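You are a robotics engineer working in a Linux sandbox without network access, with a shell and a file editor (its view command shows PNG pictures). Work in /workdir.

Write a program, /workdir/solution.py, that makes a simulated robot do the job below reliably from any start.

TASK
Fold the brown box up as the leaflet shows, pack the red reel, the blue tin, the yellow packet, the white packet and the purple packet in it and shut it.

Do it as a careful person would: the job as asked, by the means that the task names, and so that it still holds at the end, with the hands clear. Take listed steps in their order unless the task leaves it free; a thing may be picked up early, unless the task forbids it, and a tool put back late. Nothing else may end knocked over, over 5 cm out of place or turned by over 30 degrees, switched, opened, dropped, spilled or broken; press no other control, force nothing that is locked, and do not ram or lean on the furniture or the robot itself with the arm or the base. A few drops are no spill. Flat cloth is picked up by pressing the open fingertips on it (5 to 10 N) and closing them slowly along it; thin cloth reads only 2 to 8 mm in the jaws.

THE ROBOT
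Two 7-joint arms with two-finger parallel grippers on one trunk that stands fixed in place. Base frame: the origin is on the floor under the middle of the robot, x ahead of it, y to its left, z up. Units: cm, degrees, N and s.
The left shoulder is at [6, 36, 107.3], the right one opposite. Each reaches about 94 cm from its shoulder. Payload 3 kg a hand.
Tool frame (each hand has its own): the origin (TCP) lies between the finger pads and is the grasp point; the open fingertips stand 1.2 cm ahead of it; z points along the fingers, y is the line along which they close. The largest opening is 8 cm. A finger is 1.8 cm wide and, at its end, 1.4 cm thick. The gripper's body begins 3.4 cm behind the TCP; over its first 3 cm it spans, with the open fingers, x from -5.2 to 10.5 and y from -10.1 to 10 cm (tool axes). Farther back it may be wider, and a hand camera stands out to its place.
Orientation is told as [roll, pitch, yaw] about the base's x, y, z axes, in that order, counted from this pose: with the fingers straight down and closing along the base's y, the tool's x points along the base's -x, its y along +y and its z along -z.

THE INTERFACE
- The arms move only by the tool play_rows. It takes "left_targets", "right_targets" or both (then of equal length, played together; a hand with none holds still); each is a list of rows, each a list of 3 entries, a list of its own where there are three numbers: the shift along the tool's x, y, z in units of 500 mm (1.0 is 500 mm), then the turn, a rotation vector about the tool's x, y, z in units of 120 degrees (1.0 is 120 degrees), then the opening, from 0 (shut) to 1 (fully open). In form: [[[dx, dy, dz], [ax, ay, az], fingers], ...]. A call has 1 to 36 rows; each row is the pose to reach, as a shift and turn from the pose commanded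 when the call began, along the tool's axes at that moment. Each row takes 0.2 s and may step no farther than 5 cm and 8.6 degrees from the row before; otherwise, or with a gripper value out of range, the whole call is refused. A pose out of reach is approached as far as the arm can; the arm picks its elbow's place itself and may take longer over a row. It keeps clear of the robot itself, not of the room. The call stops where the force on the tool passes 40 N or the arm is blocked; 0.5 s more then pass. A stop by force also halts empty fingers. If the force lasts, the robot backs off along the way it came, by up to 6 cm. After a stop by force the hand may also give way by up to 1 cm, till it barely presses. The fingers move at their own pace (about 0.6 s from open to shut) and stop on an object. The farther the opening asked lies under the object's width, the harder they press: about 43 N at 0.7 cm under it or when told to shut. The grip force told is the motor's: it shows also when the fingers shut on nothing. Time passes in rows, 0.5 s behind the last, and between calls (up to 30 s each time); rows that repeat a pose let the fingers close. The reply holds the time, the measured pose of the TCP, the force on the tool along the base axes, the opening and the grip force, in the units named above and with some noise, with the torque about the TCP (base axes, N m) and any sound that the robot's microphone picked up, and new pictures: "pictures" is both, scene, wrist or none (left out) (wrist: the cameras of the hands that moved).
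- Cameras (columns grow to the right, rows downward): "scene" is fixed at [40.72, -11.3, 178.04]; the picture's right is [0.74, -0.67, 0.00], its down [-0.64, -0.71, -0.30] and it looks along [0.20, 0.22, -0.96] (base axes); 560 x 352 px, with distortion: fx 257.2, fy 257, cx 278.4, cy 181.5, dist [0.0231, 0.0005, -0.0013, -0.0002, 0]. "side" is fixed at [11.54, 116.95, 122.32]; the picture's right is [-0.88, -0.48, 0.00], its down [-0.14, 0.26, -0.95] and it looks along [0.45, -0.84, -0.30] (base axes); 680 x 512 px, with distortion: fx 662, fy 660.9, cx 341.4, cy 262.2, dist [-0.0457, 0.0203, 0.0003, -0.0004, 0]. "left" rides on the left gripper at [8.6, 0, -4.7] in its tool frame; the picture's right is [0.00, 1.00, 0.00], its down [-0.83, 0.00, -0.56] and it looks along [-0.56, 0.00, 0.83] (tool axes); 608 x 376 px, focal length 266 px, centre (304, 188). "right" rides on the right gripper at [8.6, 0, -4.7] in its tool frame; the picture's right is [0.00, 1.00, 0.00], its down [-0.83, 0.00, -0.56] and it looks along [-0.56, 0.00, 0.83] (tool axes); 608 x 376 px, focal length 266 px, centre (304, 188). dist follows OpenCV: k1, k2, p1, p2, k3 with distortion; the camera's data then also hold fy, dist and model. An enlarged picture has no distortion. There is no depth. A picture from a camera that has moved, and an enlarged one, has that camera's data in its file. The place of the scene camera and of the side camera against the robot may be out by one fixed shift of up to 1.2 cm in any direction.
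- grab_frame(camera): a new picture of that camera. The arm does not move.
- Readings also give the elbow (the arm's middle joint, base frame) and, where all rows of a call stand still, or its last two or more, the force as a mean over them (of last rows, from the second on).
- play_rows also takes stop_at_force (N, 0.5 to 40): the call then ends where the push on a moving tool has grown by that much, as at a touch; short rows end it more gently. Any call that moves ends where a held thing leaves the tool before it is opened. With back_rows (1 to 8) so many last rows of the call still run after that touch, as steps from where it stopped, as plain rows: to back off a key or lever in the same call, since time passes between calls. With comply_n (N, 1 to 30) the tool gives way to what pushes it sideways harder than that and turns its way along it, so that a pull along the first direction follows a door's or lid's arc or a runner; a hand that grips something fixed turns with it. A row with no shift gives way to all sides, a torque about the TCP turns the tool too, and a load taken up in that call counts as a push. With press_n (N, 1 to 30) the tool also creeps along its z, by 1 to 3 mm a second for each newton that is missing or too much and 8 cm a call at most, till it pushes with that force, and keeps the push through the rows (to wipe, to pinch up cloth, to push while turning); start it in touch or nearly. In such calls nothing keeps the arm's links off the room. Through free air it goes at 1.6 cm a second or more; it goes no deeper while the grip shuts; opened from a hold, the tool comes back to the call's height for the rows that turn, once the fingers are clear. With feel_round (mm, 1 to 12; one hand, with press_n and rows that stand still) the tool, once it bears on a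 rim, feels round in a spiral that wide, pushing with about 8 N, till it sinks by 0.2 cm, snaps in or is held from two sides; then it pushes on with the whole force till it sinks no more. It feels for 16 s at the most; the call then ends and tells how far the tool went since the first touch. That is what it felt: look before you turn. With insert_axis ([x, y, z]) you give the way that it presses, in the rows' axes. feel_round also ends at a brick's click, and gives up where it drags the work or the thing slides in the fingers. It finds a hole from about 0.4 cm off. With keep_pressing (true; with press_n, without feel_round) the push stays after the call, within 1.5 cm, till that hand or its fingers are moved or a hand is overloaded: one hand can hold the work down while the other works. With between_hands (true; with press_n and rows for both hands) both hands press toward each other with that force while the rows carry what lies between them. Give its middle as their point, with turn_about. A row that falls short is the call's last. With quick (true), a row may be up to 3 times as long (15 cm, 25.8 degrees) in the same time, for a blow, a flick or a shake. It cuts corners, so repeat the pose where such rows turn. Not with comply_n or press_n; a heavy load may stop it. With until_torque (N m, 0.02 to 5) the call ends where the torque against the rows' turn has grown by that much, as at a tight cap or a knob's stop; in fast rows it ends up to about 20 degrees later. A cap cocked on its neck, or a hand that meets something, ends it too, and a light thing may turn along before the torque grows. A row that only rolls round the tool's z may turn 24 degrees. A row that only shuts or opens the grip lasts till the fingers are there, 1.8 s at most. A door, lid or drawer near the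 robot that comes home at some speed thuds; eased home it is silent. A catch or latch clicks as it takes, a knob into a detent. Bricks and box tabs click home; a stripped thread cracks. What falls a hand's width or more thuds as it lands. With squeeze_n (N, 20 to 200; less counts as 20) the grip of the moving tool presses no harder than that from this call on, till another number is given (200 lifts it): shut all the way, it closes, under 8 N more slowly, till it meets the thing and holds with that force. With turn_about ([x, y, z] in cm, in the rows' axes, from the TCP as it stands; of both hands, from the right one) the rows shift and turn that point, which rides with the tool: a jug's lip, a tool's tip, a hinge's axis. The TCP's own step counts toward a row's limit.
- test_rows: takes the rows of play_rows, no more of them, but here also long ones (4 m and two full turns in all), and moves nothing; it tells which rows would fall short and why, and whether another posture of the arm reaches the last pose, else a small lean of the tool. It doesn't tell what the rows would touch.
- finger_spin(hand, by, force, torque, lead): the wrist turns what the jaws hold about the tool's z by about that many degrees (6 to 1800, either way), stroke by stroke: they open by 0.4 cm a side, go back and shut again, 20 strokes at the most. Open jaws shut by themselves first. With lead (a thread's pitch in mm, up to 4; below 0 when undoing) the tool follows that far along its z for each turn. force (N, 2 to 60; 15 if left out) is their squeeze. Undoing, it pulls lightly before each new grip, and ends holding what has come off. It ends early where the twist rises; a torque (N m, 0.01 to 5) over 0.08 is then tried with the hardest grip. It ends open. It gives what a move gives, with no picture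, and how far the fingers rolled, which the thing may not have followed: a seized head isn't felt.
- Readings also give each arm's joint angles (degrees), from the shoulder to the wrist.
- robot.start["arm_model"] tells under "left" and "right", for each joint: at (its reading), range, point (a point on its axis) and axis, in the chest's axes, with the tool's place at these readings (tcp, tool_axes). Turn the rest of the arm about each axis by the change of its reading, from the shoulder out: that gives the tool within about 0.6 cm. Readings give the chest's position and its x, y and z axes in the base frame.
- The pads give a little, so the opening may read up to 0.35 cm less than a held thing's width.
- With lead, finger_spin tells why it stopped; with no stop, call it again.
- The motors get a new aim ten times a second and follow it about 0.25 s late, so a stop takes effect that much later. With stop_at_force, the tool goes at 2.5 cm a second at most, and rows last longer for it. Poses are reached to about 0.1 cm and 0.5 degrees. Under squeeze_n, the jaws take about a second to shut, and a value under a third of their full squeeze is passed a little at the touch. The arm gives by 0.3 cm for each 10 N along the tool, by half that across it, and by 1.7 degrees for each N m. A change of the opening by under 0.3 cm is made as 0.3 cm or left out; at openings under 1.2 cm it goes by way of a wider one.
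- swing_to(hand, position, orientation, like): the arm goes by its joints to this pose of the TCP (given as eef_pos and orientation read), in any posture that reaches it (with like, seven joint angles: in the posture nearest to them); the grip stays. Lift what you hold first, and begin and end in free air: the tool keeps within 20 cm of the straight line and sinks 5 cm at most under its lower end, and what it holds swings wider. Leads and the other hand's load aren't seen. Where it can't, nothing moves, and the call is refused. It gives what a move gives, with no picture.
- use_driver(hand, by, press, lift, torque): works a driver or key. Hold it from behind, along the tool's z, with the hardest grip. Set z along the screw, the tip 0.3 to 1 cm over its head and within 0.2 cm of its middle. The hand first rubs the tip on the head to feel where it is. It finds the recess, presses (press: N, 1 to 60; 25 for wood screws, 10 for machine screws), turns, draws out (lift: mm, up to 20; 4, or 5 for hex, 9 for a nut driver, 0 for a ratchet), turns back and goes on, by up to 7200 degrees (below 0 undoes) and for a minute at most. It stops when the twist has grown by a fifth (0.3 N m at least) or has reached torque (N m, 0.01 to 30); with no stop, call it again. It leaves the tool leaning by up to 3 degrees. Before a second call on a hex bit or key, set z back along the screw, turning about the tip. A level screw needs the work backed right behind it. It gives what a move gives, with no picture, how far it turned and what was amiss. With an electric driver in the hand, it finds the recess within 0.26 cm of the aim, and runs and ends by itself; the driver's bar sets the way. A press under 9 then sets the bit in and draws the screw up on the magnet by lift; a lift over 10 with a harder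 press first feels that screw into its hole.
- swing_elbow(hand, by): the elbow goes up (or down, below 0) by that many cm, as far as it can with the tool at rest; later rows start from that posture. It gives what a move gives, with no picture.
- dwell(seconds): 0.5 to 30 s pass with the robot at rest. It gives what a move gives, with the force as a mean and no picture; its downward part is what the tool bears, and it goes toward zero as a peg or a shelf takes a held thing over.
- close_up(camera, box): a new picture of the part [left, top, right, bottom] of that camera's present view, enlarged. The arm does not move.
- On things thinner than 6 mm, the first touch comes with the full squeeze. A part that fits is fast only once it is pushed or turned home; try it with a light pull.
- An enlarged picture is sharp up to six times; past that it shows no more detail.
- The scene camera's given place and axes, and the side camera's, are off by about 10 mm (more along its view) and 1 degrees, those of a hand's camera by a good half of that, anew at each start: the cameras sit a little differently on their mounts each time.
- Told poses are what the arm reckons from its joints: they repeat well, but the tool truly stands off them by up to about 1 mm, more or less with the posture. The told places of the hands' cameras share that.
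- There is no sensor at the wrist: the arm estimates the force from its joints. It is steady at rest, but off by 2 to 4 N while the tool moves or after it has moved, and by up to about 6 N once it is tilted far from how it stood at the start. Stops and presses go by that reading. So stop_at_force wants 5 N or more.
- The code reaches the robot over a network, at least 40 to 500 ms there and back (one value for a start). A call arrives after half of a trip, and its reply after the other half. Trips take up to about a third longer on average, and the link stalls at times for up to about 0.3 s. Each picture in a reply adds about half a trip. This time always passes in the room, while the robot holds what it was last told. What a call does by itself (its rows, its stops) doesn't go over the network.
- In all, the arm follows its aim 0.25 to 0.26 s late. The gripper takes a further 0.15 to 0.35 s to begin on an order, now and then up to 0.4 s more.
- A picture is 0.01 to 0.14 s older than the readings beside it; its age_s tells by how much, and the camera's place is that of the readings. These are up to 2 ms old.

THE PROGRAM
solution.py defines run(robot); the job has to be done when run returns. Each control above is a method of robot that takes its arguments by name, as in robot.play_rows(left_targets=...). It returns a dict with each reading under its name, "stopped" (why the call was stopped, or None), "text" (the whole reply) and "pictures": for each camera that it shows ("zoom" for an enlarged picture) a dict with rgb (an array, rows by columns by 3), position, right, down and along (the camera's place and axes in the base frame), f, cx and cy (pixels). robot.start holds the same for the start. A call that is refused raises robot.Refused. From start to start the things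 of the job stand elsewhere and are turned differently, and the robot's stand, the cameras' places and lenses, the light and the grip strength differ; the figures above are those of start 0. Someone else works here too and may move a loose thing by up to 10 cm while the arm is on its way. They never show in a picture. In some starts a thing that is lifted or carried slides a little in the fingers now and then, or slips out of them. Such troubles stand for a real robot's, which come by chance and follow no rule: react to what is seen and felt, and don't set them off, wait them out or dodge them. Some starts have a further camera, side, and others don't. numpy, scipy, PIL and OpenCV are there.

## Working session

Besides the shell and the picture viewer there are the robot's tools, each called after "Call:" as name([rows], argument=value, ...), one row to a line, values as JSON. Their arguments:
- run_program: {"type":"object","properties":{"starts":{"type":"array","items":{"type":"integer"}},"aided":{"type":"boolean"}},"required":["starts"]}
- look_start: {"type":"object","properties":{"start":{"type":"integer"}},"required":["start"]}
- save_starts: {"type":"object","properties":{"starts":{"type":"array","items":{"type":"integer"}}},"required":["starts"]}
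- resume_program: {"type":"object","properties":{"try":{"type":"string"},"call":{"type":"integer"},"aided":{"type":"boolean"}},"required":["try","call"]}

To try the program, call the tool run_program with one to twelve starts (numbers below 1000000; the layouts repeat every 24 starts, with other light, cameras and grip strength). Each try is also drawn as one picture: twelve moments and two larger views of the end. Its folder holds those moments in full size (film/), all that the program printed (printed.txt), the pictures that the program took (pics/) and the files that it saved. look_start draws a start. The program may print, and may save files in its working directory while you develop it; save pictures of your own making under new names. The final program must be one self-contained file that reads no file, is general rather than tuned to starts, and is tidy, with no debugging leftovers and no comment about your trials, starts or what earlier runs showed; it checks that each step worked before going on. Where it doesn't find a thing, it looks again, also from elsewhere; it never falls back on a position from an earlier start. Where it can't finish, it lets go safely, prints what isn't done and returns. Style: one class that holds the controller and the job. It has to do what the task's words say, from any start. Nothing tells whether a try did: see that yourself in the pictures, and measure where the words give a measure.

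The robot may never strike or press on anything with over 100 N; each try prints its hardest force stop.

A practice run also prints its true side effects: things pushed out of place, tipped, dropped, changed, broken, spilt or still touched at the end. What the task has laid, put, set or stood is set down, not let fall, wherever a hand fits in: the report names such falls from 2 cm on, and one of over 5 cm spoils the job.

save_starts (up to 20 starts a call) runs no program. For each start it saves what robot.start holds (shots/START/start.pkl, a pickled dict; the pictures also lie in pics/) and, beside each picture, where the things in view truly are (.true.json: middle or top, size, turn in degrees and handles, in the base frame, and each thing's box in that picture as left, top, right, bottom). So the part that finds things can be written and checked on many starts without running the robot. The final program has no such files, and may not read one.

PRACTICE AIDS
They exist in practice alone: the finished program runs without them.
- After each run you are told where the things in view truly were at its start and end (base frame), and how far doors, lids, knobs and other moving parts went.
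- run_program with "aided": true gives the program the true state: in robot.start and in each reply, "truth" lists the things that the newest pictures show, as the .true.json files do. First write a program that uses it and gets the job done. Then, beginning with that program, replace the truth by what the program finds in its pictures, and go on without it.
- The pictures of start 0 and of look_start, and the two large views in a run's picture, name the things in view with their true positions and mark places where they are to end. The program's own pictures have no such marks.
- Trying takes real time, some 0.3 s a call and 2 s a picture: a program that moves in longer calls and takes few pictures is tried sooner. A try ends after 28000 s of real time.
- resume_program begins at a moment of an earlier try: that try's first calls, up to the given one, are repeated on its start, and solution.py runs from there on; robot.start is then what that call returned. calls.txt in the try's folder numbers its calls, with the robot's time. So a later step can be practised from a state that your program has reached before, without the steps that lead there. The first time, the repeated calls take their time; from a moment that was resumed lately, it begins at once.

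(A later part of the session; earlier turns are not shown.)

```bash
cd /workdir && cat dev/src/40_layout.py dev/src/50_fold.py
```

```text
    # ---------------------------------------------------------------- looking about

    def park(self, *hands):
        """Takes hands out to the sides, from where their cameras overlook the table."""
        height = self.reading["chest position"][2] - 5
        self.move({hand: [(vec(*self.goal[hand][0][:2], max(self.goal[hand][0][2], height)), None, None),
                          (vec(34, 58 * HANDS[hand], height), aim(vec(-1, -0.6 * HANDS[hand], 0)), 8)]
                   for hand in hands}, step=4)
        for hand in hands:
            self.spread_elbow(hand)

    def survey(self):
        """Finds the blank, the table and the things, and calibrates the cameras on the blank."""
        self.park(*HANDS)
        pictures = self.snap("scene", *HANDS)
        if not self.spot_blank(pictures[0]):
            self.go("left", (vec(60, 5, self.goal["left"][0][2] + 25), aim(-X, -30), 8))
            if not self.spot_blank(self.snap("left")[0]):
                raise RuntimeError("the blank is nowhere to be seen")
            self.park("left")
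        self.feel_table()
        middle = np.clip(self.to_base(MIDDLE), (55, -10, 0), (68, 8, np.inf))
        for dx, dy, height, camera, lean in ((0, 21, 26, 90, 0), (2, 22, 22, 60, -8),
                                             (-6, 19, 20, 135, 16), (-10, 22, 24, 180, -18)):
            with suppress(RuntimeError):
                self.move({hand: [(middle + (dx, side * dy, height),
                                   aim(level(side * camera), lean), 8)]
                           for hand, side in HANDS.items()}, step=4)
            pictures += self.snap(*HANDS)
        if self.fit_box(pictures, PANELS, (30, 20, 10, 5, 3, 3), calibrate=True) < 300:
            raise RuntimeError("the blank's outline can't be made out")
        self.edge = self.find_edge(pictures[3:7])
        self.map_table(pictures)
        self.find_items(ITEMS, pictures)
        for name in ITEMS:
            if name not in self.items:
                self.search_item(name)

    def feel_table(self):
        """Touches the blank's floor, which gives the table's height exactly."""
        hand = "left" if self.box[1] > 0 else "right"
        axes = aim(HANDS[hand] * Y) @ turn(Z, self.box[2])
        self.travel(**{hand: self.pose(5 * Z, axes, 0)})
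        if not self.go(hand, self.pose(-5 * Z, axes), step=0.4, stop_at_force=8):
            raise RuntimeError("the table can't be felt")
        self.table = self.measured(hand)[0][2] - TIP[2] - THICK
        self.lift(hand)

    def search_item(self, name):
        """Looks for a thing from one place after another."""
        for x, y, camera in ((0, 0, 0), (25, 35, 180), (8, 42, 90), (22, 26, 90)):
            if y:
                self.travel(**{hand: (vec(min(self.edge + x, 72), side * y, self.table + 24),
                                      aim(level(side * camera)), 8) for hand, side in HANDS.items()})
            else:
                self.park(*HANDS)
            self.find_items([name], self.snap("scene", *HANDS))
            if name in self.items:
                return
        raise RuntimeError(f"the {name} is nowhere to be seen")

    def look(self):
        """Takes the hands to either end of the box, and finds the box again in their pictures."""
        middle = self.to_base(MIDDLE)
        self.travel(**{hand: (middle + (2, 23 * side, 22), aim(side * Y), 8)
                       for hand, side in HANDS.items()})
        pictures = self.snap("scene", *HANDS)
        fits = []
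        for self.box in (self.box, self.search_box(pictures)):
            fits.append((self.fit_box(pictures, self.trusted()), self.box))
        support, self.box = max(fits, key=lambda fit: fit[0])
        if support < 60:
            raise RuntimeError("the box can't be made out")
        return pictures

    def trusted(self):
        """The panels that lie flat or are locked upright."""
        names = []
        for name, (parent, *_) in PANELS.items():
            if self.angles.get(name, 0) in (0, 90) and (parent is None or parent in names):
                names.append(name)
        return names

    # ---------------------------------------------------------------- dragging the blank

    def route(self):
        """The box's way to its working place, where it overhangs the edge, as legs of places."""
        twist = wrap(120 - self.box[2]) + 60
        count = max(1, int(np.ceil(abs(twist) / 45)))
        stops = [vec(*self.to_base(MIDDLE)[:2], self.box[2])]
        stops += [vec(self.edge + (INSET if leg == count else 8), LATERAL - MIDDLE[1],
                      self.box[2] + twist * leg / count) for leg in range(1, count + 1)]
        return [[place - turn(Z, place[2]) @ MIDDLE
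                 for place in np.linspace(start, start + 1.05 * (end - start), 9)]
                for start, end in zip(stops, stops[1:])]

    def drag(self, places):
        """Presses on the card with both hands and draws it through the places."""
        spots = [(x, y, THICK) for x in range(-6, 5, 2) for y in range(17, 28, 2)]
        front = {0: (-17, THICK), 90: (-8.3, 5.6)}.get(self.angles.get("front", 0), (0, THICK))
        spots += [(x, *front) for x in (-4, 0, 4)]
        if not self.angles:
            spots += [(x, y, THICK) for x in range(-13, 14, 2) for y in range(-12, 13, 2)]
        spots = np.array(spots, float)
        tracks = np.array([self.to_base(spots, place) for place in places])
        middle = np.mean([self.to_base(MIDDLE, place) for place in places], axis=0)
        chosen = {}
        for hand, side in HANDS.items():
            reach = np.linalg.norm((tracks - self.shoulder(hand))[..., :2], axis=2).max(axis=0)
            offset = tracks.mean(axis=0) - middle
            merit = -abs(side * offset[:, 1] - 16) - 0.5 * abs(offset[:, 0] - 1)
            usable = (tracks[..., 0].min(axis=0) > self.edge + 3) & (reach < 77)
            chosen[hand] = spots[np.argmax(merit - 100 * ~usable)]
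        apart = (chosen["left"] - chosen["right"]) * (1, 1, 0)

        def pressing(hand, depth):
            return self.pose(chosen[hand] - depth * Z, aim(HANDS[hand] * apart, 8), 0, HEEL)

        self.travel(**{hand: pressing(hand, -1) for hand in HANDS})
        self.move({hand: [pressing(hand, 0.45)] for hand in HANDS}, step=PRESSING, hold=1)
        paths = {hand: [] for hand in HANDS}
        for self.box in places:
            for hand in HANDS:
                paths[hand].append(pressing(hand, 0.45))
        self.move(paths, step=0.9, hold=1)
        self.lift(*HANDS)

    def lay_out(self):
        """Brings the box to its working place."""
        for _ in range(10):
            askew = max(abs(self.overhang(y) - INSET) for y in (-10, 33))
            if askew < 1.2 and cos(self.box[2]) < -0.9 and abs(self.box[1] - LATERAL) < 2:
                return
            route = self.route()
            swept = self.shadow([place for leg in route for place in leg], self.grid(cell=1), 5)
            for name in self.by_nearness():
                if self.under(name, swept):
                    self.stow(name, swept | self.work_area())
            self.drag(route[0])
            self.look()
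        raise RuntimeError("the box can't be drawn to the table's edge")

    # ---------------------------------------------------------------- sliding the things

    def hand_for(self, name):
        return "left" if self.items[name][1] > -3 else "right"

    def by_nearness(self):
        """The things, those that are farthest from the middle of the table first."""
        return sorted(self.items, key=lambda name: -abs(self.items[name][1]))

    def under(self, name, area):
        """Whether a thing's middle lies in an area, given on a grid of 1 cm."""
        row, column = np.round(self.items[name][:2] - self.grid()[0, 0]).astype(int)
        return area[row, column]

    def work_area(self):
        """Where a thing's middle may not lie while the hands work on the box."""
        x, y = np.moveaxis(self.grid(cell=1) - (self.edge + INSET, LATERAL), 2, 0)
        return ((-41 < y) & (y < 25) & (x < 21)) | ((-27 < y) & (y < 8)) | ((-48 < y) & (y < 35) & (x < 8))

    def clearances(self, name):
        """For each point of the table, how far a thing there would be from all that matters."""
        grid, step = self.grid(cell=1), int(1 / CELL)
        others = np.zeros(grid.shape[:2], bool)
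        for other in set(self.items) - {name}:
            others |= self.covers(other, self.items[other], grid)
        free = {"rim": self.ground[::step, ::step], "leaflet": ~self.leaflet[::step, ::step],
                "box": ~self.shadow([self.box], grid), "others": ~others,
                "walls": ~self.shadow([self.box], grid, height=4)}
        gaps = {key: ndimage.distance_transform_edt(mask) for key, mask in free.items()}
        gaps["shoulder"] = np.linalg.norm(grid - self.shoulder(self.hand_for(name))[:2], axis=2)
        return gaps

    def handy(self, name, spare=0):
        """Where on the table a thing can be gripped from above."""
        gaps = self.clearances(name)
        return ((gaps["shoulder"] < 77 - spare) & (gaps["leaflet"] > 10 + spare)
                & (gaps["walls"] > 9 + spare) & (gaps["box"] > 2 + spare) & (gaps["others"] > 5 + spare) & (gaps["rim"] > 2 + 2 * spare))

    def way_out(self, name, taken):
        """The shortest way past all else to a handy place outside the taken area."""
        gaps = self.clearances(name)
        cost = 1 + sum(np.maximum(5.5 - gaps[key], 0) ** 2 for key in ("rim", "box", "others"))
        cost += np.maximum(8 - gaps["leaflet"], 0) + np.maximum(gaps["shoulder"] - 82, 0)
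        distance = np.where(self.handy(name, 2.5) & ~ndimage.binary_dilation(taken, iterations=2),
                            0, np.inf)
        plus = ndimage.generate_binary_structure(2, 1)
        for _ in range(80):
            distance = np.minimum.reduce([distance, ndimage.minimum_filter(distance, 3) + 1.4 * cost,
                                          ndimage.minimum_filter(distance, footprint=plus) + cost])
        origin = self.grid()[0, 0]
        cells = [np.round(self.items[name][:2] - origin).astype(int)]
        if np.isinf(distance[tuple(cells[0])]):
            raise RuntimeError(f"there is no room for the {name}")
        while distance[tuple(cells[-1])] > 0:
            row, column = cells[-1]
            near = distance[row - 1:row + 2, column - 1:column + 2]
            cells.append(cells[-1] + np.unravel_index(near.argmin(), near.shape) - 1)
        way = ndimage.uniform_filter1d(np.array(cells, float), 3, axis=0, mode="nearest")
        return self.items[name][:2] + way - way[0]

    def home_in(self, name, hand, pose, bottom=0):
        """Hovers over a thing till it lies where the hand's camera last saw it."""
        for _ in range(5):
            expected = self.items[name].copy()
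            hover = pose(self.items[name])
            self.travel(10, **{hand: self.above(hover, 10)})
            if not self.refine_item(name, self.snap(hand), 12, bottom):
                return False
            if np.linalg.norm((self.items[name] - expected)[:2]) < 1.5:
                return True
        return False

    def slide(self, name, hand, plan, bottom=0):
        """Presses a fingertip on a thing and draws it along the planned way, if it is there."""
        def on_top(place, depth=0.25):
            inward = self.shoulder(hand)[:2] - place[:2]
            reach = np.linalg.norm(inward)
            point = vec(*(place[:2] + inward / reach * np.clip(reach - 85, 0, 1.2)),
                        self.table + bottom + ITEMS[name][3] - depth)
            axes = aim(-X, lean, vec(*inward, 0))
            return point - axes @ HEEL, axes, 0

        farthest = np.linalg.norm(plan() - self.shoulder(hand)[:2], axis=1).max()
        lean = np.clip(2.6 * (farthest - 74), 6, 31)
        if not self.home_in(name, hand, on_top, bottom):
            return self.search_item(name)
        way = plan()
        self.go(hand, on_top(way[0], -1))
        self.go(hand, on_top(way[0]), step=0.3, hold=1)
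        self.go(hand, *map(on_top, way), step=0.3, hold=1, stop_at_force=20)
        self.lift(hand, height=10)
        self.items[name][:2] = way[-1]
        if not self.refine_item(name, self.snap(hand), 12, bottom):
            self.search_item(name)

    def stow(self, name, taken):
        """Slides a thing out of the taken area, to where it can be picked up."""
        for _ in range(4):
            if self.under(name, self.handy(name) & ~taken):
                return
            hand = self.hand_for(name)
            self.park(*(set(HANDS) - {hand}))
            self.slide(name, hand, partial(self.way_out, name, taken))
        raise RuntimeError(f"the {name} can't be slid out of the way")

    # ---------------------------------------------------------------- folding

    def pin(self, point, axes, opening, depth):
        """The pose in which the fingertips press on card at a point; below 0 they hover."""
        return self.pose(vec(*point[:2], THICK - depth + 0.9 * abs(axes[2, 0])), axes, opening)

    def ramp(self, hinge, out, opening, radius, angle, gap=None, roll=0):
        """The pose in which slanted fingers bear a panel from below, at that angle.

        Behind a panel on the far side the hand starts more upright, to stay within reach.
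        """
        lean = np.interp(angle, (40, 125), (10, 35)) if out[0] < 0 else 35
        camera = -X if out[0] else out
        edge = -0.9 * (camera @ out)
        if angle > 145:
            edge, radius = -edge, radius - 1.8 + min(1, (angle - 145) / 12)
        if gap is None:
            gap = 0.8 * np.tan(np.radians(np.clip(90 - lean - angle, 0, 55)))
        point = hinge + radius * raised(out, angle) + (THICK / 2 + gap) * raised(out, angle - 90)
        return self.pose(point, aim(camera, lean, out) @ turn(X, roll), opening, (edge, 0, 1.2))

    def bend_far(self, name):
        """Starts the crease of a far panel: it is pinned down while the blank is tipped up."""
        half, width, y, roll = (10.15, 5.3, 1, 0) if "side" in name else (9.7, 4.5, 22, -18)
        pin = partial(self.pin, (-half - 1.7, y + 4), aim(-X, 10), 3)
        ramp = partial(self.ramp, vec(-half, y - 1, THICK / 2), X, 0, roll=roll)
        radius = 2 * half + width - 0.8
        ready = ramp(radius + 2.5, 0, 1.4)
        self.travel(left=self.above(ready, 4), right=pin(-0.7))
        self.go("right", pin(1.3), step=PRESSING, hold=1)
        self.go("left", ready, ramp(radius, 0, 1.4), *(ramp(radius, a) for a in sweep(0, 40)),
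                step=1.5)
        with suppress(RuntimeError):
            self.go("left", *(ramp(radius, a) for a in sweep(40, 60)), step=1.5, hold=1)
        self.wait(4)
        self.go("left", *(ramp(radius, a) for a in sweep(56, 25)), step=1.8)
        self.move({"left": [*(ramp(radius, a) for a in (20, 15, 10, 5, 0)), ramp(radius, 0, 1.6)],
                   "right": [pin(1.3)] * 2 + [pin(0.9), pin(0.6), pin(0.4)]}, step=1.2)
        self.go("right", pin(-2), step=0.4)
        self.move({"left": [ready, self.above(ready)], "right": [self.above(pin(0))]})
        self.angles[name] = 25
        self.look()
        self.lay_out()

    def crease(self, name, hinge, width, top, opening, pin):
        """Bends a panel to `top` and holds it there, as card springs about halfway back.

        One hand pins the blank down. The other comes from below, beyond the table's edge,
        or from behind where the panel already stands up a little.
        """
        out = PANELS[name][2]
        push, hold = ("left", "right") if out[0] > 0 else ("right", "left")
        if out[0] < 0 and self.angles.get(name, 0) < 30:
            self.bend_far(name)
        ramp, radius = partial(self.ramp, vec(*hinge, THICK / 2), out, opening), width - 0.8
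        start = max(self.angles.get(name, 0) - 10, 28 if out[0] < 0 else 0)
        under = ramp(radius, start, None if start else 1.4)
        ready = (under[0] + (1.5 if start else 2.5) * self.box_axes() @ out, *under[1:])
        self.travel(**{push: self.above(ready, 4), hold: pin(-0.7)})
        self.go(hold, pin(0.95), step=PRESSING, hold=1)
        self.go(push, ready, under, *(ramp(radius, a) for a in sweep(start, top)), step=0.7, hold=1)
        if top > 160:
            self.go(push, (2 * self.goal[push][0] - self.measured(push)[0], None, None), hold=2)
        self.wait(5)
        loose = top / 2 - 5
        self.go(push, *(ramp(radius, a) for a in sweep(top, loose)), step=1.2)
        clear = ramp(radius + 2.5, loose)
        self.move({push: [clear, self.above(clear)], hold: [pin(-0.7), self.above(pin(0))]})

    def fold_side(self, name):
        out = PANELS[name][2]
        self.crease(name, (10.15 * out[0], -5 * min(out[0], 0)), 5.3, 156, 3,
                    partial(self.pin, (-1 - 3.5 * out[0], 1), aim(-out, 8), 8))

    def fold_wing(self, name):
        out = PANELS[name][2]
        self.crease(name, (9.7 * out[0], 23.8), 4.5, 162, 4,
                    partial(self.pin, (-0.5 - 1.5 * out[0], 22), aim(-out, 12), 4))

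    def fold_flap(self, name):
        self.crease(name, (self.overhang(33) + 3, 30.25), 4.55, 135, 0,
                    partial(self.pin, (0.5, 21), aim(level(224), 12), 2))

    def fold_ear(self, name):
        """Swings an ear inward with one finger, then pinches it against its side wall."""
        parent, _, along, _ = PANELS[name]
        out, wall = PANELS[parent][2], self.angles[parent]
        push, hold, top = ("left", "right", 144) if "front" in name else ("right", "left", 160)
        up, inward = raised(out, wall), raised(out, wall + 90)
        hinge = 10.15 * out + 8.31 * along + THICK / 2 * Z
        side = np.sign(aim(along)[:, 1] @ inward)

        def behind(angle, opening=None, height=3.5, gap=0):
            axes = turn(np.cross(Z, out), 90 - wall) @ aim(along, np.interp(angle, (0, 75), (14, 25)))
            point = (hinge + height * up + 3.4 * (cos(angle) * along + sin(angle) * inward)
                     + (THICK / 2 + gap) * (sin(angle) * along - cos(angle) * inward))
            opening = opening or np.interp(angle, (0, 60), (1.5, 4.5))
            face = opening / 2 + FINGER * np.clip((100 - angle) / 20, 0, 1)
            return self.pose(point, axes, opening, (-0.9, side * face, 1.2))

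        def pinched(angle):
            return behind(angle, 3.4 * sin(angle) + THICK / 2 * (1 + abs(cos(angle))))

        pin = partial(self.pin, -7 * along, aim(X * HANDS[hold], -8), 8)
        ready = behind(-18, gap=1.8)
        self.travel(**{push: self.above(ready, 9), hold: pin(-0.5)})
        self.go(hold, pin(0.7), step=PRESSING, hold=1)
        self.go(push, ready, step=0.8)
        self.go(push, *map(behind, (0, 15, 30, 45, 60, 75, 90, 102)), step=0.9)
        for angle in range(112, top, 16):
            self.go(push, pinched(angle), step=0.4, hold=1)
        self.go(push, pinched(top), step=0.3, hold=3)
        self.wait(4.5)
        self.go(push, pinched(top - 20), pinched(112), step=0.4, hold=1)
        self.go(push, behind(102), behind(85), behind(65), behind(65, height=7), step=1.2)
        self.move({push: [self.above(self.goal[push])], hold: [pin(-0.7), self.above(pin(0))]})

    def roll_front(self, _):
        """Raises the front wall and rolls the inner wall over the ears.

        The other hand holds a side wall upright, whose end stops the front wall.
        """
        hinge, side = vec(3.2, -8.65, THICK / 2), np.sign(aim(X)[:, 1] @ Y)

        def behind(wall, bend, lean=25, opening=5.5, radius=4.5, gap=0):
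            along, under = raised(-Y, wall + bend), raised(-Y, wall + bend - 90)
            closing = raised(Y, lean)
            point = (hinge + 5.31 * raised(-Y, wall) + radius * along + (THICK / 2 + gap) * under
                     + 0.67 * raised(-Y, wall + min(bend / 2, 48))
                     - FINGER * (closing if closing @ under < 0 else along))
            if opening is None:
                opening = point[1] + 8.8
            return self.pose(point, aim(X, lean, -Y), opening, (0, side * opening / 2, 1.2))

        def clamp(height, opening, x=-10.15):
            return self.pose((x, 6.3, height), aim(Y), opening)

        def catch(y):
            return self.pose((3.2, y, 4), aim(X, 25, -Y), 8, (0, -side * 4, 1.2))

        ramp = partial(self.ramp, vec(self.overhang(-20) + 3.5, *hinge[1:]), -Y, 0)
        hooked, started = "inner" in self.angles, self.angles.get("front", 0) > 20
        self.travel(left=self.above(catch(-13.5), 12) if hooked else self.above(ramp(13, 0, 1.3), 5),
                    right=clamp(7, 4, -10.8))
        self.go("right", clamp(1.3, 4, -10.8), step=1.2)
        self.go("right", clamp(1.3, 0), step=0.2, hold=6, squeeze_n=200)
        self.go("right", clamp(0.6, 0), step=0.2)
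        if hooked:
            self.go("left", catch(-13.5), catch(-8.9), step=0.7)
        else:
            if not started:
                self.go("left", ramp(13, 0, 1.3), ramp(10, 0, 1.3),
                        *(ramp(10, a) for a in sweep(0, 75)), step=1, hold=3)
                self.go("left", *(ramp(10, a) for a in sweep(75, 40)), ramp(14, 25), step=1.5)
            self.travel(left=behind(20, 0, opening=0, radius=8, gap=0.6))
            self.go("left", *(behind(a, 0, opening=0, gap=np.interp(a, (20, 60), (0.6, 0)))
                              for a in (20, 25, 35, 45, 55, 65, 75)), behind(85, 0), step=1)
            self.go("left", *(behind(90, bend) for bend in range(0, 81, 10)), step=0.7)
        self.go("left", behind(90, 90), step=0.5, hold=3)
        self.go("left", behind(89, 100, 18), behind(88, 110, 9), behind(88, 120, 0), step=0.5, hold=1)
        self.angles.update(front=50, rim=37, inner=66)
        self.go("left", *(behind(90, bend, 0, None) for bend in (130, 140)), step=0.5, hold=1)
        self.go("left", *(behind(90, bend, 0, None) for bend in (148, 155)), step=0.5, hold=1)
        self.latch_front()
        self.grip("right", 3)
        self.lift("left", "right", step=1.2)

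    def latch_front(self):
        """Squares the rim with the palm, then pinches and presses till the tabs click home."""
        def astride(y, height, opening, hold=3, **options):
            with suppress(RuntimeError):
                self.go("left", self.pose((3.2, y, height), aim(X), opening), step=0.2, hold=hold,
                        **options)

        self.heard = ""
        astride(-7.8, 1.5, 2.1)
        astride(-7.7, 0.2, 2.8)
        astride(-7.5, -0.1, 2.8)
        self.wait(3)
        astride(-7.5, 1.6, 2.8)
        for _ in range(7):
            astride(-8.33, 1.4, 0, 8, squeeze_n=20)
            astride(-8.33, 0.3, 0)
            self.grip("left", 3)
            astride(-8.3, 1.6, 3)
            astride(-8.25, -0.1, 3)
            astride(-8.3, 1.6, 3)
            if "click" in self.heard:
                return
        raise RuntimeError("the tabs don't click into their slots")

    def raise_back(self, _):
        """Lifts the lid by its end, then slides down behind it and pushes the back wall upright."""
        hinge = vec(self.overhang(25) + 3.3, 8.65, THICK / 2)

        def behind(angle, radius, lean=62, depth=0):
            axes = aim(Y, lean)
            point = hinge + radius * raised(Y, angle) + THICK / 2 * raised(Y, angle - 90)
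            return self.pose(point + depth * axes[:, 2], axes, 0, TOE)

        ready = behind(0, 24.3, 35, 1.5)
        self.travel(left=self.pose((0, -8.32, 7), aim(X), 3), right=self.above(ready, 4))
        self.go("left", self.pose((0, -8.32, 1.6), aim(X)), step=0.8)
        self.go("left", self.pose((0, -8.3, 0.3), aim(X)), step=0.2, hold=1)
        self.grip("left", 0)
        self.go("right", ready, behind(0, 22, 35, 1.5), behind(2, 21.5, 37, 1.15),
                behind(5, 21.5, 47, 1.2), behind(8, 21.5, 57, 1.3), behind(12, 21.5, 62, 1.5),
                step=0.8, hold=1)
        self.go("right", *(behind(a, 20) for a in range(20, 65, 11)), step=1.3)
        self.go("right", behind(64, 13), behind(52, 6.5), step=1.2)
        self.go("right", behind(42, 4.3), step=0.6)
        self.go("right", *(behind(a, 4.4) for a in (55, 65, 75, 85, 94)), step=0.7, hold=1)
        self.wait(5)
        self.go("right", behind(45, 4.4), behind(8, 14), behind(6, 26), behind(20, 28, 35), step=1.5)
        self.grip("left", 4)
        self.lift("left")

    def shut(self, _):
        """Lowers the lid with one hand; the other backs the front wall and tucks the flap in."""
        def on_lid(wall, lid, radius, gap=0):
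            point = (vec(0, 8.65, THICK / 2) + 5.3 * raised(Y, wall) + radius * raised(Y, wall + lid)
                     + (THICK / 2 + gap) * raised(Y, wall + lid - 90))
            return self.pose(point, aim(Y, np.clip(176 - wall - lid, 0, 42)), 6, TOE)

        def in_front(y, height, at=TOE):
            return self.pose((0, y, height), aim(-Y, 35), 5, at)

        def beneath(y, height):
            return self.pose((0, y, height), aim(Y, 42), 6, TOE)

        self.travel(left=in_front(-10.5, 5), right=beneath(31, 5.5))
        self.go("left", in_front(-8.8, 5), step=0.4)
        if self.angles["lid"] > 45:
            self.go("right", beneath(15, 7), step=1.5)
            self.go("right", *(on_lid(wall, 62, 3) for wall in range(50, 91, 10)), step=0.5, hold=1)
        else:
            self.go("right", beneath(22, 5.5), beneath(18.5, 7.7), beneath(14, 9.5),
                    beneath(10, 10.2), step=1.2)
            self.go("right", on_lid(90, 5, 4.5), on_lid(90, 25, 4.1), on_lid(90, 42, 4.5),
                    on_lid(90, 55, 5.3), step=0.5)
        self.go("right", on_lid(90, 68, 6), step=0.4, hold=1)
        self.go("left", in_front(-13, 5.5), in_front(-13, 15), in_front(-8.8, 15), step=1.5)
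        self.go("left", in_front(-9.8, 10.2), in_front(-8.8, 9.2), in_front(-6.8, 9.2), step=0.5,
                hold=1)
        self.move({"left": [in_front(-7, 7.1)], "right": [on_lid(90, 79, 6.2)]}, step=0.3, hold=2)
        self.go("left", in_front(-11, 9), step=0.6)
        self.go("right", on_lid(90, 84, 6.3), on_lid(90, 90, 6.6), on_lid(90, 90, 7, -0.4),
                step=0.3, hold=2)
        self.go("left", in_front(-6.7, 9, HEEL), in_front(-6.7, 5.0, HEEL), step=0.4, hold=2)
        self.wait(6)
        self.lift("left", "right", height=14, step=1)
```

```bash
cd /workdir && cat dev/src/60_pack.py dev/src/90_job.py; cat dev/build.py; cat dev/x_retry.py
```

```text
    # ---------------------------------------------------------------- packing

    def span(self, name):
        """The thing's size between the fingers."""
        return ITEMS[name][1 if SLOTS[name][1] is Y else 2]

    def grasp(self, name, hand, place):
        """The pose in which the hand holds a thing that lies on the table."""
        natural = 180 - 50 * HANDS[hand]
        if ITEMS[name][4]:
            cameras = natural + np.arange(-75, 76, 15)
        else:
            camera = place[2] + (90 if SLOTS[name][1] is Y else 0)
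            cameras = [natural + wrap(camera - natural, 180)]
        others = [self.items[other][:2] for other in self.items if other != name]

        def crowding(camera):
            fingers = [place[:2] + 4.5 * level(camera + k)[:2] for k in (90, -90)]
            gap = min((np.linalg.norm(f - o) for f in fingers for o in others), default=9)
            return abs(camera - natural) + 100 * max(7 - gap, 0)

        axes = aim(level(min(cameras, key=crowding)))
        return vec(*place[:2], self.table + 0.85 + 1.2), axes, min(self.span(name) + 2.4, 8)

    def pick(self, name, hand):
        if not self.home_in(name, hand, partial(self.grasp, name, hand)):
            raise RuntimeError(f"the {name} isn't where it was")
        pose = self.grasp(name, hand, self.items[name])
        self.go(hand, self.above(pose, 4))
        if self.go(hand, pose, step=0.5, stop_at_force=8):
            raise RuntimeError(f"something is in the way of the {name}")
        self.go(hand, (None, None, 0), hold=7, squeeze_n=20)
        self.carrying = hand
        self.lift(hand, height=4.6, step=1)
        self.check_grip(name, hand)

    def check_grip(self, name, hand):
        if abs(self.reading[f"{hand}_width"] - self.span(name) + 0.1) > 0.6:
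            raise RuntimeError(f"the {name} isn't in the fingers")

    def put(self, name, hand):
        """Carries a thing low over the table and round the lid, and sets it down in its slot."""
        slot, closing = SLOTS[name]
        axes = aim(HANDS[hand] * (X if closing is Y else -Y))
        start = self.to_box(self.goal[hand][0])
        way = []
        if start[1] > 4:
            lane = aim(-X)
            way += [self.pose((min(start[0], -10), max(start[1], 30), 3.4), lane),
                    self.pose((-17.5, 26, 7.5), lane), self.pose((-17.5, 4, 7.5), lane),
                    self.pose((-11, -4, 7.5), lane)]
        elif start[1] < -24:
            way += [self.pose((np.clip(start[0], -12, -2), -22, 3.4), axes),
                    self.pose((np.clip(slot[0], -12, -2), -15, 7.5), axes)]
        else:
            way += [self.above(self.goal[hand], 8.7)]
        self.go(hand, *way, self.pose((*slot, 7.5), axes), step=2.5)
        self.check_grip(name, hand)
        self.go(hand, self.pose((*slot, THICK + 3.3), axes), step=1.5)
        self.go(hand, self.pose((*slot, THICK + 0.8), axes), step=0.3, stop_at_force=6)
        self.carrying = None
        self.grip(hand, self.span(name) + 0.7)
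        self.lift(hand, step=1.5)
        self.items[name] = vec(*self.to_base((*slot, 0))[:2], 0)

    def packed(self, name):
        """Whether a thing lies in the box, clear of where the wings and the flap go."""
        grid = self.grid(-16, 16, -16, 16, 0.2)
        under = grid[self.covers(name, self.items[name], self.to_base(np.dstack([grid, grid[..., 0] * 0]))[..., :2])]
        return len(under) > 0 and (under.min(axis=0) > (-9.1, -7.2)).all() and (under.max(axis=0) < (9.1, 8.1)).all()

    def pack(self, name):
        for _ in range(5):
            self.stow(name, np.zeros(self.grid(cell=1).shape[:2], bool))
            hand = self.hand_for(name)
            self.park(*(set(HANDS) - {hand}))
            try:
                self.pick(name, hand)
                self.put(name, hand)
                self.look()
                if self.refine_item(name, self.snap("left", "scene"), 4, THICK) and self.packed(name):
                    return
            except RuntimeError:
                self.withdraw()
            self.search_item(name)
            if self.packed(name):
                return
        raise RuntimeError(f"the {name} isn't in the box")

    # ---------------------------------------------------------------- the job

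    def withdraw(self):
        """Sets down what is carried, lets go and takes both hands up."""
        for hand in HANDS:
            position, width = self.goal[hand][0], self.reading[f"{hand}_width"]
            with suppress(RuntimeError):
                if self.carrying == hand and width > 2:
                    self.go(hand, (vec(*position[:2], self.table + 2), None, None), step=0.5,
                            stop_at_force=6)
            with suppress(RuntimeError):
                self.grip(hand, min(width + (1 if self.carrying == hand else 3), 8))
                self.lift(hand, step=1.5)
                self.take_stand(hand)
        self.carrying = None

    def fold(self, name, action, rest):
        """Folds a panel, and checks that it comes to rest at the angle that it should."""
        if self.unfinished == name:
            self.angles[name] = self.measure(name, self.look(), rest[name])
        self.unfinished = name
        if not self.angles.get("back"):
            self.lay_out()
        action(name)
        before = dict(self.angles)
        self.angles.update(rest)
        if self.measure(name, self.look(), rest[name] + 16) < rest[name] - 11:
            self.angles = before
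            raise RuntimeError(f"the {name} doesn't stay folded")
        self.unfinished = None

    def clear_table(self):
        self.lay_out()
        for name in self.by_nearness():
            self.stow(name, self.work_area())
        self.look()

    def push_on(self):
        """Pushes the box wholly onto the table."""
        def beside(x):
            return self.pose((x, 0, 2.5), aim(X), 8, TOE)

        self.travel(left=beside(12))
        self.go("left", beside(3), step=0.7, hold=1)
        self.go("left", beside(5))
        self.lift("left")
        self.box[0] += 7.3
        self.look()

    def steps(self):
        tray = dict.fromkeys([n for n in PANELS if n.endswith(("side", "front ear"))]
                             + ["front", "rim", "inner"], 90)
        folds = [(name, self.fold_side, {name: 88}) for name in ("far side", "near side")]
        folds += [(name, self.fold_ear, {name: 84 if "front" in name else 98})
                  for name in ("far front ear", "near front ear", "far back ear", "near back ear")]
        folds += [("front", self.roll_front, tray)]
        folds += [(name, self.fold_wing, {name: 97}) for name in ("far wing", "near wing")]
        folds += [("flap", self.fold_flap, {"flap": 79}),
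                  ("back", self.raise_back, {"back": 42, "lid": 3})]
        return ([("find the blank and the things", self.survey),
                 ("lay the blank out", self.clear_table)]
                + [(f"fold the {fold[0]}", partial(self.fold, *fold)) for fold in folds]
                + [(f"pack the {name}", partial(self.pack, name)) for name in SLOTS]
                + [("shut the box", partial(self.fold, "lid", self.shut,
                                            dict.fromkeys(("back", "lid", "flap"), 90))),
                   ("push the box onto the table", self.push_on)])

    def attempt(self, step, times=4):
        """Does a step, and after a mishap lets go and does it again."""
        for left in reversed(range(times)):
            try:
                return step()
            except (RuntimeError, self.robot.Refused):
                self.withdraw()
                if not left:
                    raise

    def work(self):
        steps = self.steps()
        for index, (_, step) in enumerate(steps):
            try:
                self.attempt(step)
            except (RuntimeError, self.robot.Refused) as trouble:
                undone = dict.fromkeys(name for name, _ in steps[index:])
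                print(f"Stopped, as {trouble}. Not done:", ", ".join(undone))
                return
        print("The box is folded, packed and shut.")


def run(robot):
    BoxPacker(robot).work()
#!/usr/bin/env python3
"""build.py [final | key=value ...]: first= last= trace=a,b dump=0 guard=0 resume=run:index extra=file"""
import sys,glob,zlib,base64,pickle
src=''.join(open(f).read() for f in sorted(glob.glob('/workdir/dev/src/*.py')))
if 'final' not in sys.argv:
    o=dict(a.split('=') for a in sys.argv[1:]); state=None; first=int(o.get('first',0))
    if 'resume' in o:
        r,i=o['resume'].split(':'); raw=open(f'/workdir/runs/{r}/state{int(i):02d}.pkl','rb').read(); n,first,_=pickle.loads(raw); print('resume',r,'call',n); state=base64.b64encode(zlib.compress(raw)).decode()
    src+=open('/workdir/dev/wrap.py').read()+f"FIRST,LAST,TRACE,DUMP,GUARD={first},{o.get('last')},{[t for t in o.get('trace','').split(',') if t]},{o.get('dump',1)},{o.get('guard',0)}\nSTATE={state!r}\n"
    if 'extra' in o: src+=open(o['extra']).read()
open('/workdir/solution.py','w').write(src); compile(src,'solution.py','exec')

def MAIN(d):
    d.n=463; d.unfinished='lid'; d.work()
```

```bash
cd /workdir && python3 dev/build.py dump=1 && cat dev/wrap.py dev/rep.py dev/tr.sh
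```

```text
# ======== dev wrapper (not part of the final program) ========
import re, os, math, pickle, base64, traceback, json, builtins
np.set_printoptions(suppress=True, linewidth=200, precision=2)
def log(*a):
    with open('log.txt', 'a') as f: f.write(' '.join(str(x) for x in a) + '\n')
def hand_boxes(w):
    B=[(-2.2,2.2,-10.1,10.1,-6,-3.4),(-3.1,3.1,-10.1,10.1,-10,-6),(-5.2,-3,-1.3,1.3,-8.5,-4.5),(7.3,10.6,-1.4,1.4,-8.5,-5.2),(3,7.3,-.6,.6,-10.3,-7.3),(-4.2,4.2,-8.8,4.2,-15,-10),(-1,1,4,10,-12.5,-10),(-4.5,4.5,-4.5,4.5,-25,-15)]
    for k in(1,-1): B+=[(-.9,.9,*sorted((k*w/2,k*(w/2+1.18))),-.8,1.2),(-1.05,1.05,*sorted((k*w/2,k*(w/2+2.6))),-3.4,-.8)]
    return np.array(B).reshape(-1,3,2)
_G=np.array([(a,b,c) for a in(0,.5,1) for b in np.linspace(0,1,7) for c in(0,.5,1)])
def cloud(w):
    B=hand_boxes(w); return (B[:,None,:,0]+_G[None]*(B[:,None,:,1]-B[:,None,:,0])).reshape(-1,3)
def gap(a,b):
    if np.linalg.norm(a[0]-b[0])>45: return 9
    out=[]
    for (p,R,w),(q,S,v) in((a,b),(b,a)):
        P=(cloud(w)@R.T+p-q)@S; B=hand_boxes(v); D=np.maximum(B[None,:,:,0]-P[:,None],P[:,None]-B[None,:,:,1])
        out.append((np.linalg.norm(np.maximum(D,0),axis=2)+np.minimum(D.max(2),0)).min())
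    return min(out)
KEEP=('arms','mounts','tints','table','edge','ground','leaflet','box','angles','items')
def where():
    return '/'.join(f'{f.name}' for f in traceback.extract_stack() if hasattr(BoxPacker,f.name) and f.name not in('work','attempt','move','go','call','plan_rows','fold'))
ab=lambda n:''.join(w[0] if w in('left','right') else w[:2].title() for w in n[10:].split())
class Dev(BoxPacker):
    lastbox=None; count=[]; fresh=(); seen2={}; n=0; trace=(); digits=0
    def __init__(s,robot):
        if STATE and 'arm_model' not in robot.start: robot.start['arm_model']=None
        super().__init__(robot); s.T={}; s.seen={}; s.dumps=0; s.upd(robot.start)
    def upd(s,r):
        for t in r.get('truth') or []:
            o=s.T.get(t['name']); s.T[t['name']]=t; w=where()
            if o and (t['name']=='brown box' or t['name'] in ITEMS and not s.inbox(o)) and math.dist(o['centre'][:2],t['centre'][:2])>1.5 and not any(k in w for k in('slide','put','drag','push_on')): log(f"   #{s.n} MOVED {t['name']} {o['centre']} -> {t['centre']} in {w}")
        if r.get('truth'): s.fresh={t['name'] for t in r['truth']}
    def inbox(s,t): b=s.T.get('brown box'); return b and math.dist(b['centre'][:2],t['centre'][:2])<11
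    def call(s,control,**a):
        r=super().call(control,**a); s.n+=1; s.upd(r)
        extra=[l for l in r['text'].split('\n') if l.strip() and not l.startswith(('t:','left_','right_','chest','left joints','right joints','stops so far','picture','Picture'))]
        note=re.sub(r'; the commanded pose.*|\(the readings.*?\)|the force on the tool |, approached as far as the arm can','',' | '.join(extra))[:170] if control!='grab_frame' else ''
        if note: log(f'   #{s.n} ! {where()}:',note)
        if control!='grab_frame':
            F=max(np.linalg.norm(r[h+'_contact_force']) for h in HANDS)
            if F>34: log(f'   #{s.n} force {F:.0f} in {where()}')
            if s.box is not None and s.table:
                line=f"#{s.n} t{r['t']:.0f} {where().split('/',1)[-1]}:{([0]+[f.lineno for f in traceback.extract_stack() if hasattr(BoxPacker,f.name) and f.name not in('move','go','call','grip','wait','lift','astride')])[-1]}"
                for h in HANDS:
                    if h+'_targets' in a or a.get('hand')==h or control=='dwell':
                        p,R=s.measured(h); q=s.reading[h+'_joint angles']
                        line+=f" {h[0].upper()}({','.join(f'{v:.1f}' for v in s.to_box(p+R@TIP))}) F{','.join(f'{v:.0f}' for v in np.array(r[h+'_contact_force'])@s.box_axes())} w{r[h+'_width']:.1f} e{s.elbow_angle(h,q):.0f}"+(f' q{np.round(q).astype(int).tolist()}' if 'reach' in note else '')
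                ch={k:t['now'] for k,t in s.T.items() if 'now' in t and k in s.fresh and abs(t['now']-s.seen2.get(k,0))>1.4}; s.seen2.update(ch); b=s.T.get('brown box')
                if b and (b['centre'],b['yaw'],b['tilt'])!=s.lastbox: s.lastbox=(b['centre'],b['yaw'],b['tilt']); line+=' B'+','.join(map(str,[*b['centre'],round(b['yaw']),b['tilt']]))
                with open('trace.txt','a') as f: f.write(line+' '+' '.join(f'{ab(k)}={v:.0f}' for k,v in sorted(ch.items()))+(' ! '+note[:70] if note else '')+'\n')
            if 'passed its limit' in note or 'blocked' in note:
                for c in ('scene','left','right'): s.call('grab_frame',camera=c)
        return r
    def plan_rows(s,paths,step):
        rows=super().plan_rows(paths,step)
        if GUARD:
            g=min((gap(*[{**s.goal,**row}[h] for h in HANDS]),i) for i,row in enumerate(rows))
            if g[0]<1: log(f'   #{s.n+1} hands {g[0]:.1f} apart, row {g[1]}/{len(rows)} in {where()}')
            if s.edge:
                low=min([c[c[:,0]>s.edge-.3][:,2].min(initial=200) for row in rows for p,R,w in row.values() if p[2]<s.table+9 for c in[cloud(w)[:8*len(_G)]@R.T+p]],default=200)-s.table
                if low<.2: log(f'   #{s.n+1} body {low:.1f} over table in {where()}')
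        return rows
    def tr(s,tag='',grab=False):
        if grab: s.call('grab_frame',camera='scene')
        ch={k:t['now'] for k,t in s.T.items() if 'now' in t and abs(t['now']-s.seen.get(k,0))>(.15 if s.digits else .9)}; s.seen.update(ch)
        b=s.T.get('brown box',{})
        log(f"  #{s.n} t{s.reading['t']:.0f} {tag}",*([b.get('centre'),b.get('yaw'),b.get('tilt')] if b else []),' '.join(f'{ab(k)}={v:.{s.digits}f}' for k,v in sorted(ch.items())))
    def snap(s,*c):
        P=super().snap(*c); s.raw=[({k:p[k] for k in('rgb','position','right','down','along','f','fy','cx','cy','dist','camera') if k in p}) for p in P]
        if DUMP:
            s.dumps+=1
            pickle.dump(dict(pics=s.raw,reading={k:v for k,v in s.reading.items() if k not in('pictures','truth')},T=s.T,where=where(),step=s.step,state={k:getattr(s,k) for k in KEEP if k not in('ground','leaflet')}),open(f'snap{s.dumps:03d}.pkl','wb'))
        return P
    def fit_box(s,*a,**k):
        c=super().fit_box(*a,**k); s.count=(s.count+[c])[-2:]; return c
    def look(s,*a,**k):
        P=super().look(*a,**k); s.tr(f'look {s.box} n{s.count}'); return P
    def search_item(s,n):
        log('   search',n); super().search_item(n); log('   found',s.items[n],s.T.get(n,{}).get('centre'))
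    def withdraw(s):
        import sys; log(f'  #{s.n} WITHDRAW',sys.exc_info()[1],[f.name for f in traceback.extract_tb(sys.exc_info()[2])][-6:]); s.tr(''); return super().withdraw()
    def refine_item(s,n,*a,**k):
        ok=super().refine_item(n,*a,**k); t=s.T.get(n); log(f'   #{s.n} {where().split("/")[-2]} {n}',ok,s.items[n],*([t['centre'],t['yaw'],t['tilt']] if t else [])); return ok
    def survey(s):
        super().survey(); s.tr(f'survey {s.box} table {s.table:.2f} edge {s.edge:.2f} n{s.count}'); log('  ',*[f'{n[0]}{p.round(0)}' for n,p in s.items.items()])
    def measure(s,name,P,m):
        a=super().measure(name,P,m); t=s.T.get('brown box '+{'front':'front wall','back':'back wall','flap':'lid flap'}.get(name,name.replace('far','left').replace('near','right').replace('wing','lid wing')))
        log(f"   measure {name} {a}",*([t['now']] if t and t['name'] in s.fresh else [])); return a
    def steps(s):
        def wrapped(i,name,step):
            def f():
                s.step=name
                if not os.path.exists(f'state{i:02d}.pkl'): pickle.dump((s.n,i,{k:getattr(s,k) for k in KEEP}),open(f'state{i:02d}.pkl','wb'))
                log(f"== {i} {name} (call {s.n}, t {s.reading['t']:.0f})"); open('trace.txt','a').write(f'== {i} {name}\n'); step()
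            return name,f
        return [wrapped(i,*x) for i,x in enumerate(super().steps())][FIRST:LAST]
def run(robot):
    d=Dev(robot); d.trace=TRACE
    if STATE:
        import zlib; d.n,_,st=pickle.loads(zlib.decompress(base64.b64decode(STATE))); vars(d).update(st)
    try: MAIN(d)
    except Exception: log(traceback.format_exc()); raise
    log(f"END call {d.n} t {d.reading['t']:.0f}")
MAIN=lambda d:d.work()
"""rep.py RUN: compact summary of each start's log"""
import sys,glob,re,os
for d in sorted(glob.glob(f'/workdir/runs/{sys.argv[1]}_start*')):
    L=open(d+'/log.txt').read().split('\n') if os.path.exists(d+'/log.txt') else []
    print('##',d.split('/')[-1],open(d+'/printed.txt').read().strip()[-150:])
    step=None; M=[]
    for l in L:
        if l.startswith('=='):
            k=l.split()[1]
            if k==step: print('  RETRY',l[3:])
            step=k
        elif 'measure' in l and '!' not in l: M.append('/'.join(re.findall(r'-?\d+(?=\.|\b)',re.sub(r'\.\d+','',l))))
        elif 'survey' in l and '!' not in l: print(' ',l.strip()[:75])
        elif 'MOVED' in l and 'bend_far' in l or 'put: stopped' in l: pass
        elif re.search(r'WITHDRAW|MOVED|search|False|Traceback|Error|END|hands|body|force \d|!',l) and not re.search(r'click, click|feel_table: stopped|(roll_front|fold_ear).*held thing',l): print(f'  [{step}]',re.sub(r'; the commanded pose.*|\(the readings.*','',l.strip())[:170])
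    print('  angles',' '.join(M))
#!/bin/bash
# tr.sh run_start step [nth try] [max lines] [grep -v pattern]
awk -v s="$2" -v k="${3:-1}" '/^==/{on=($2==s && ++n==k)} on' /workdir/runs/$1/trace.txt | grep -v "${5:-look}" | sed -E 's/^(#[0-9]+) t[0-9]+ [a-z_\/]*\/([a-z_]+:)/\1 \2/; s/stopped in row/stop/; s/changed by as much as was asked/touch/; s/-0([, ])/0\1/g' | cut -c1-${W:-190} | head -${4:-30}
```

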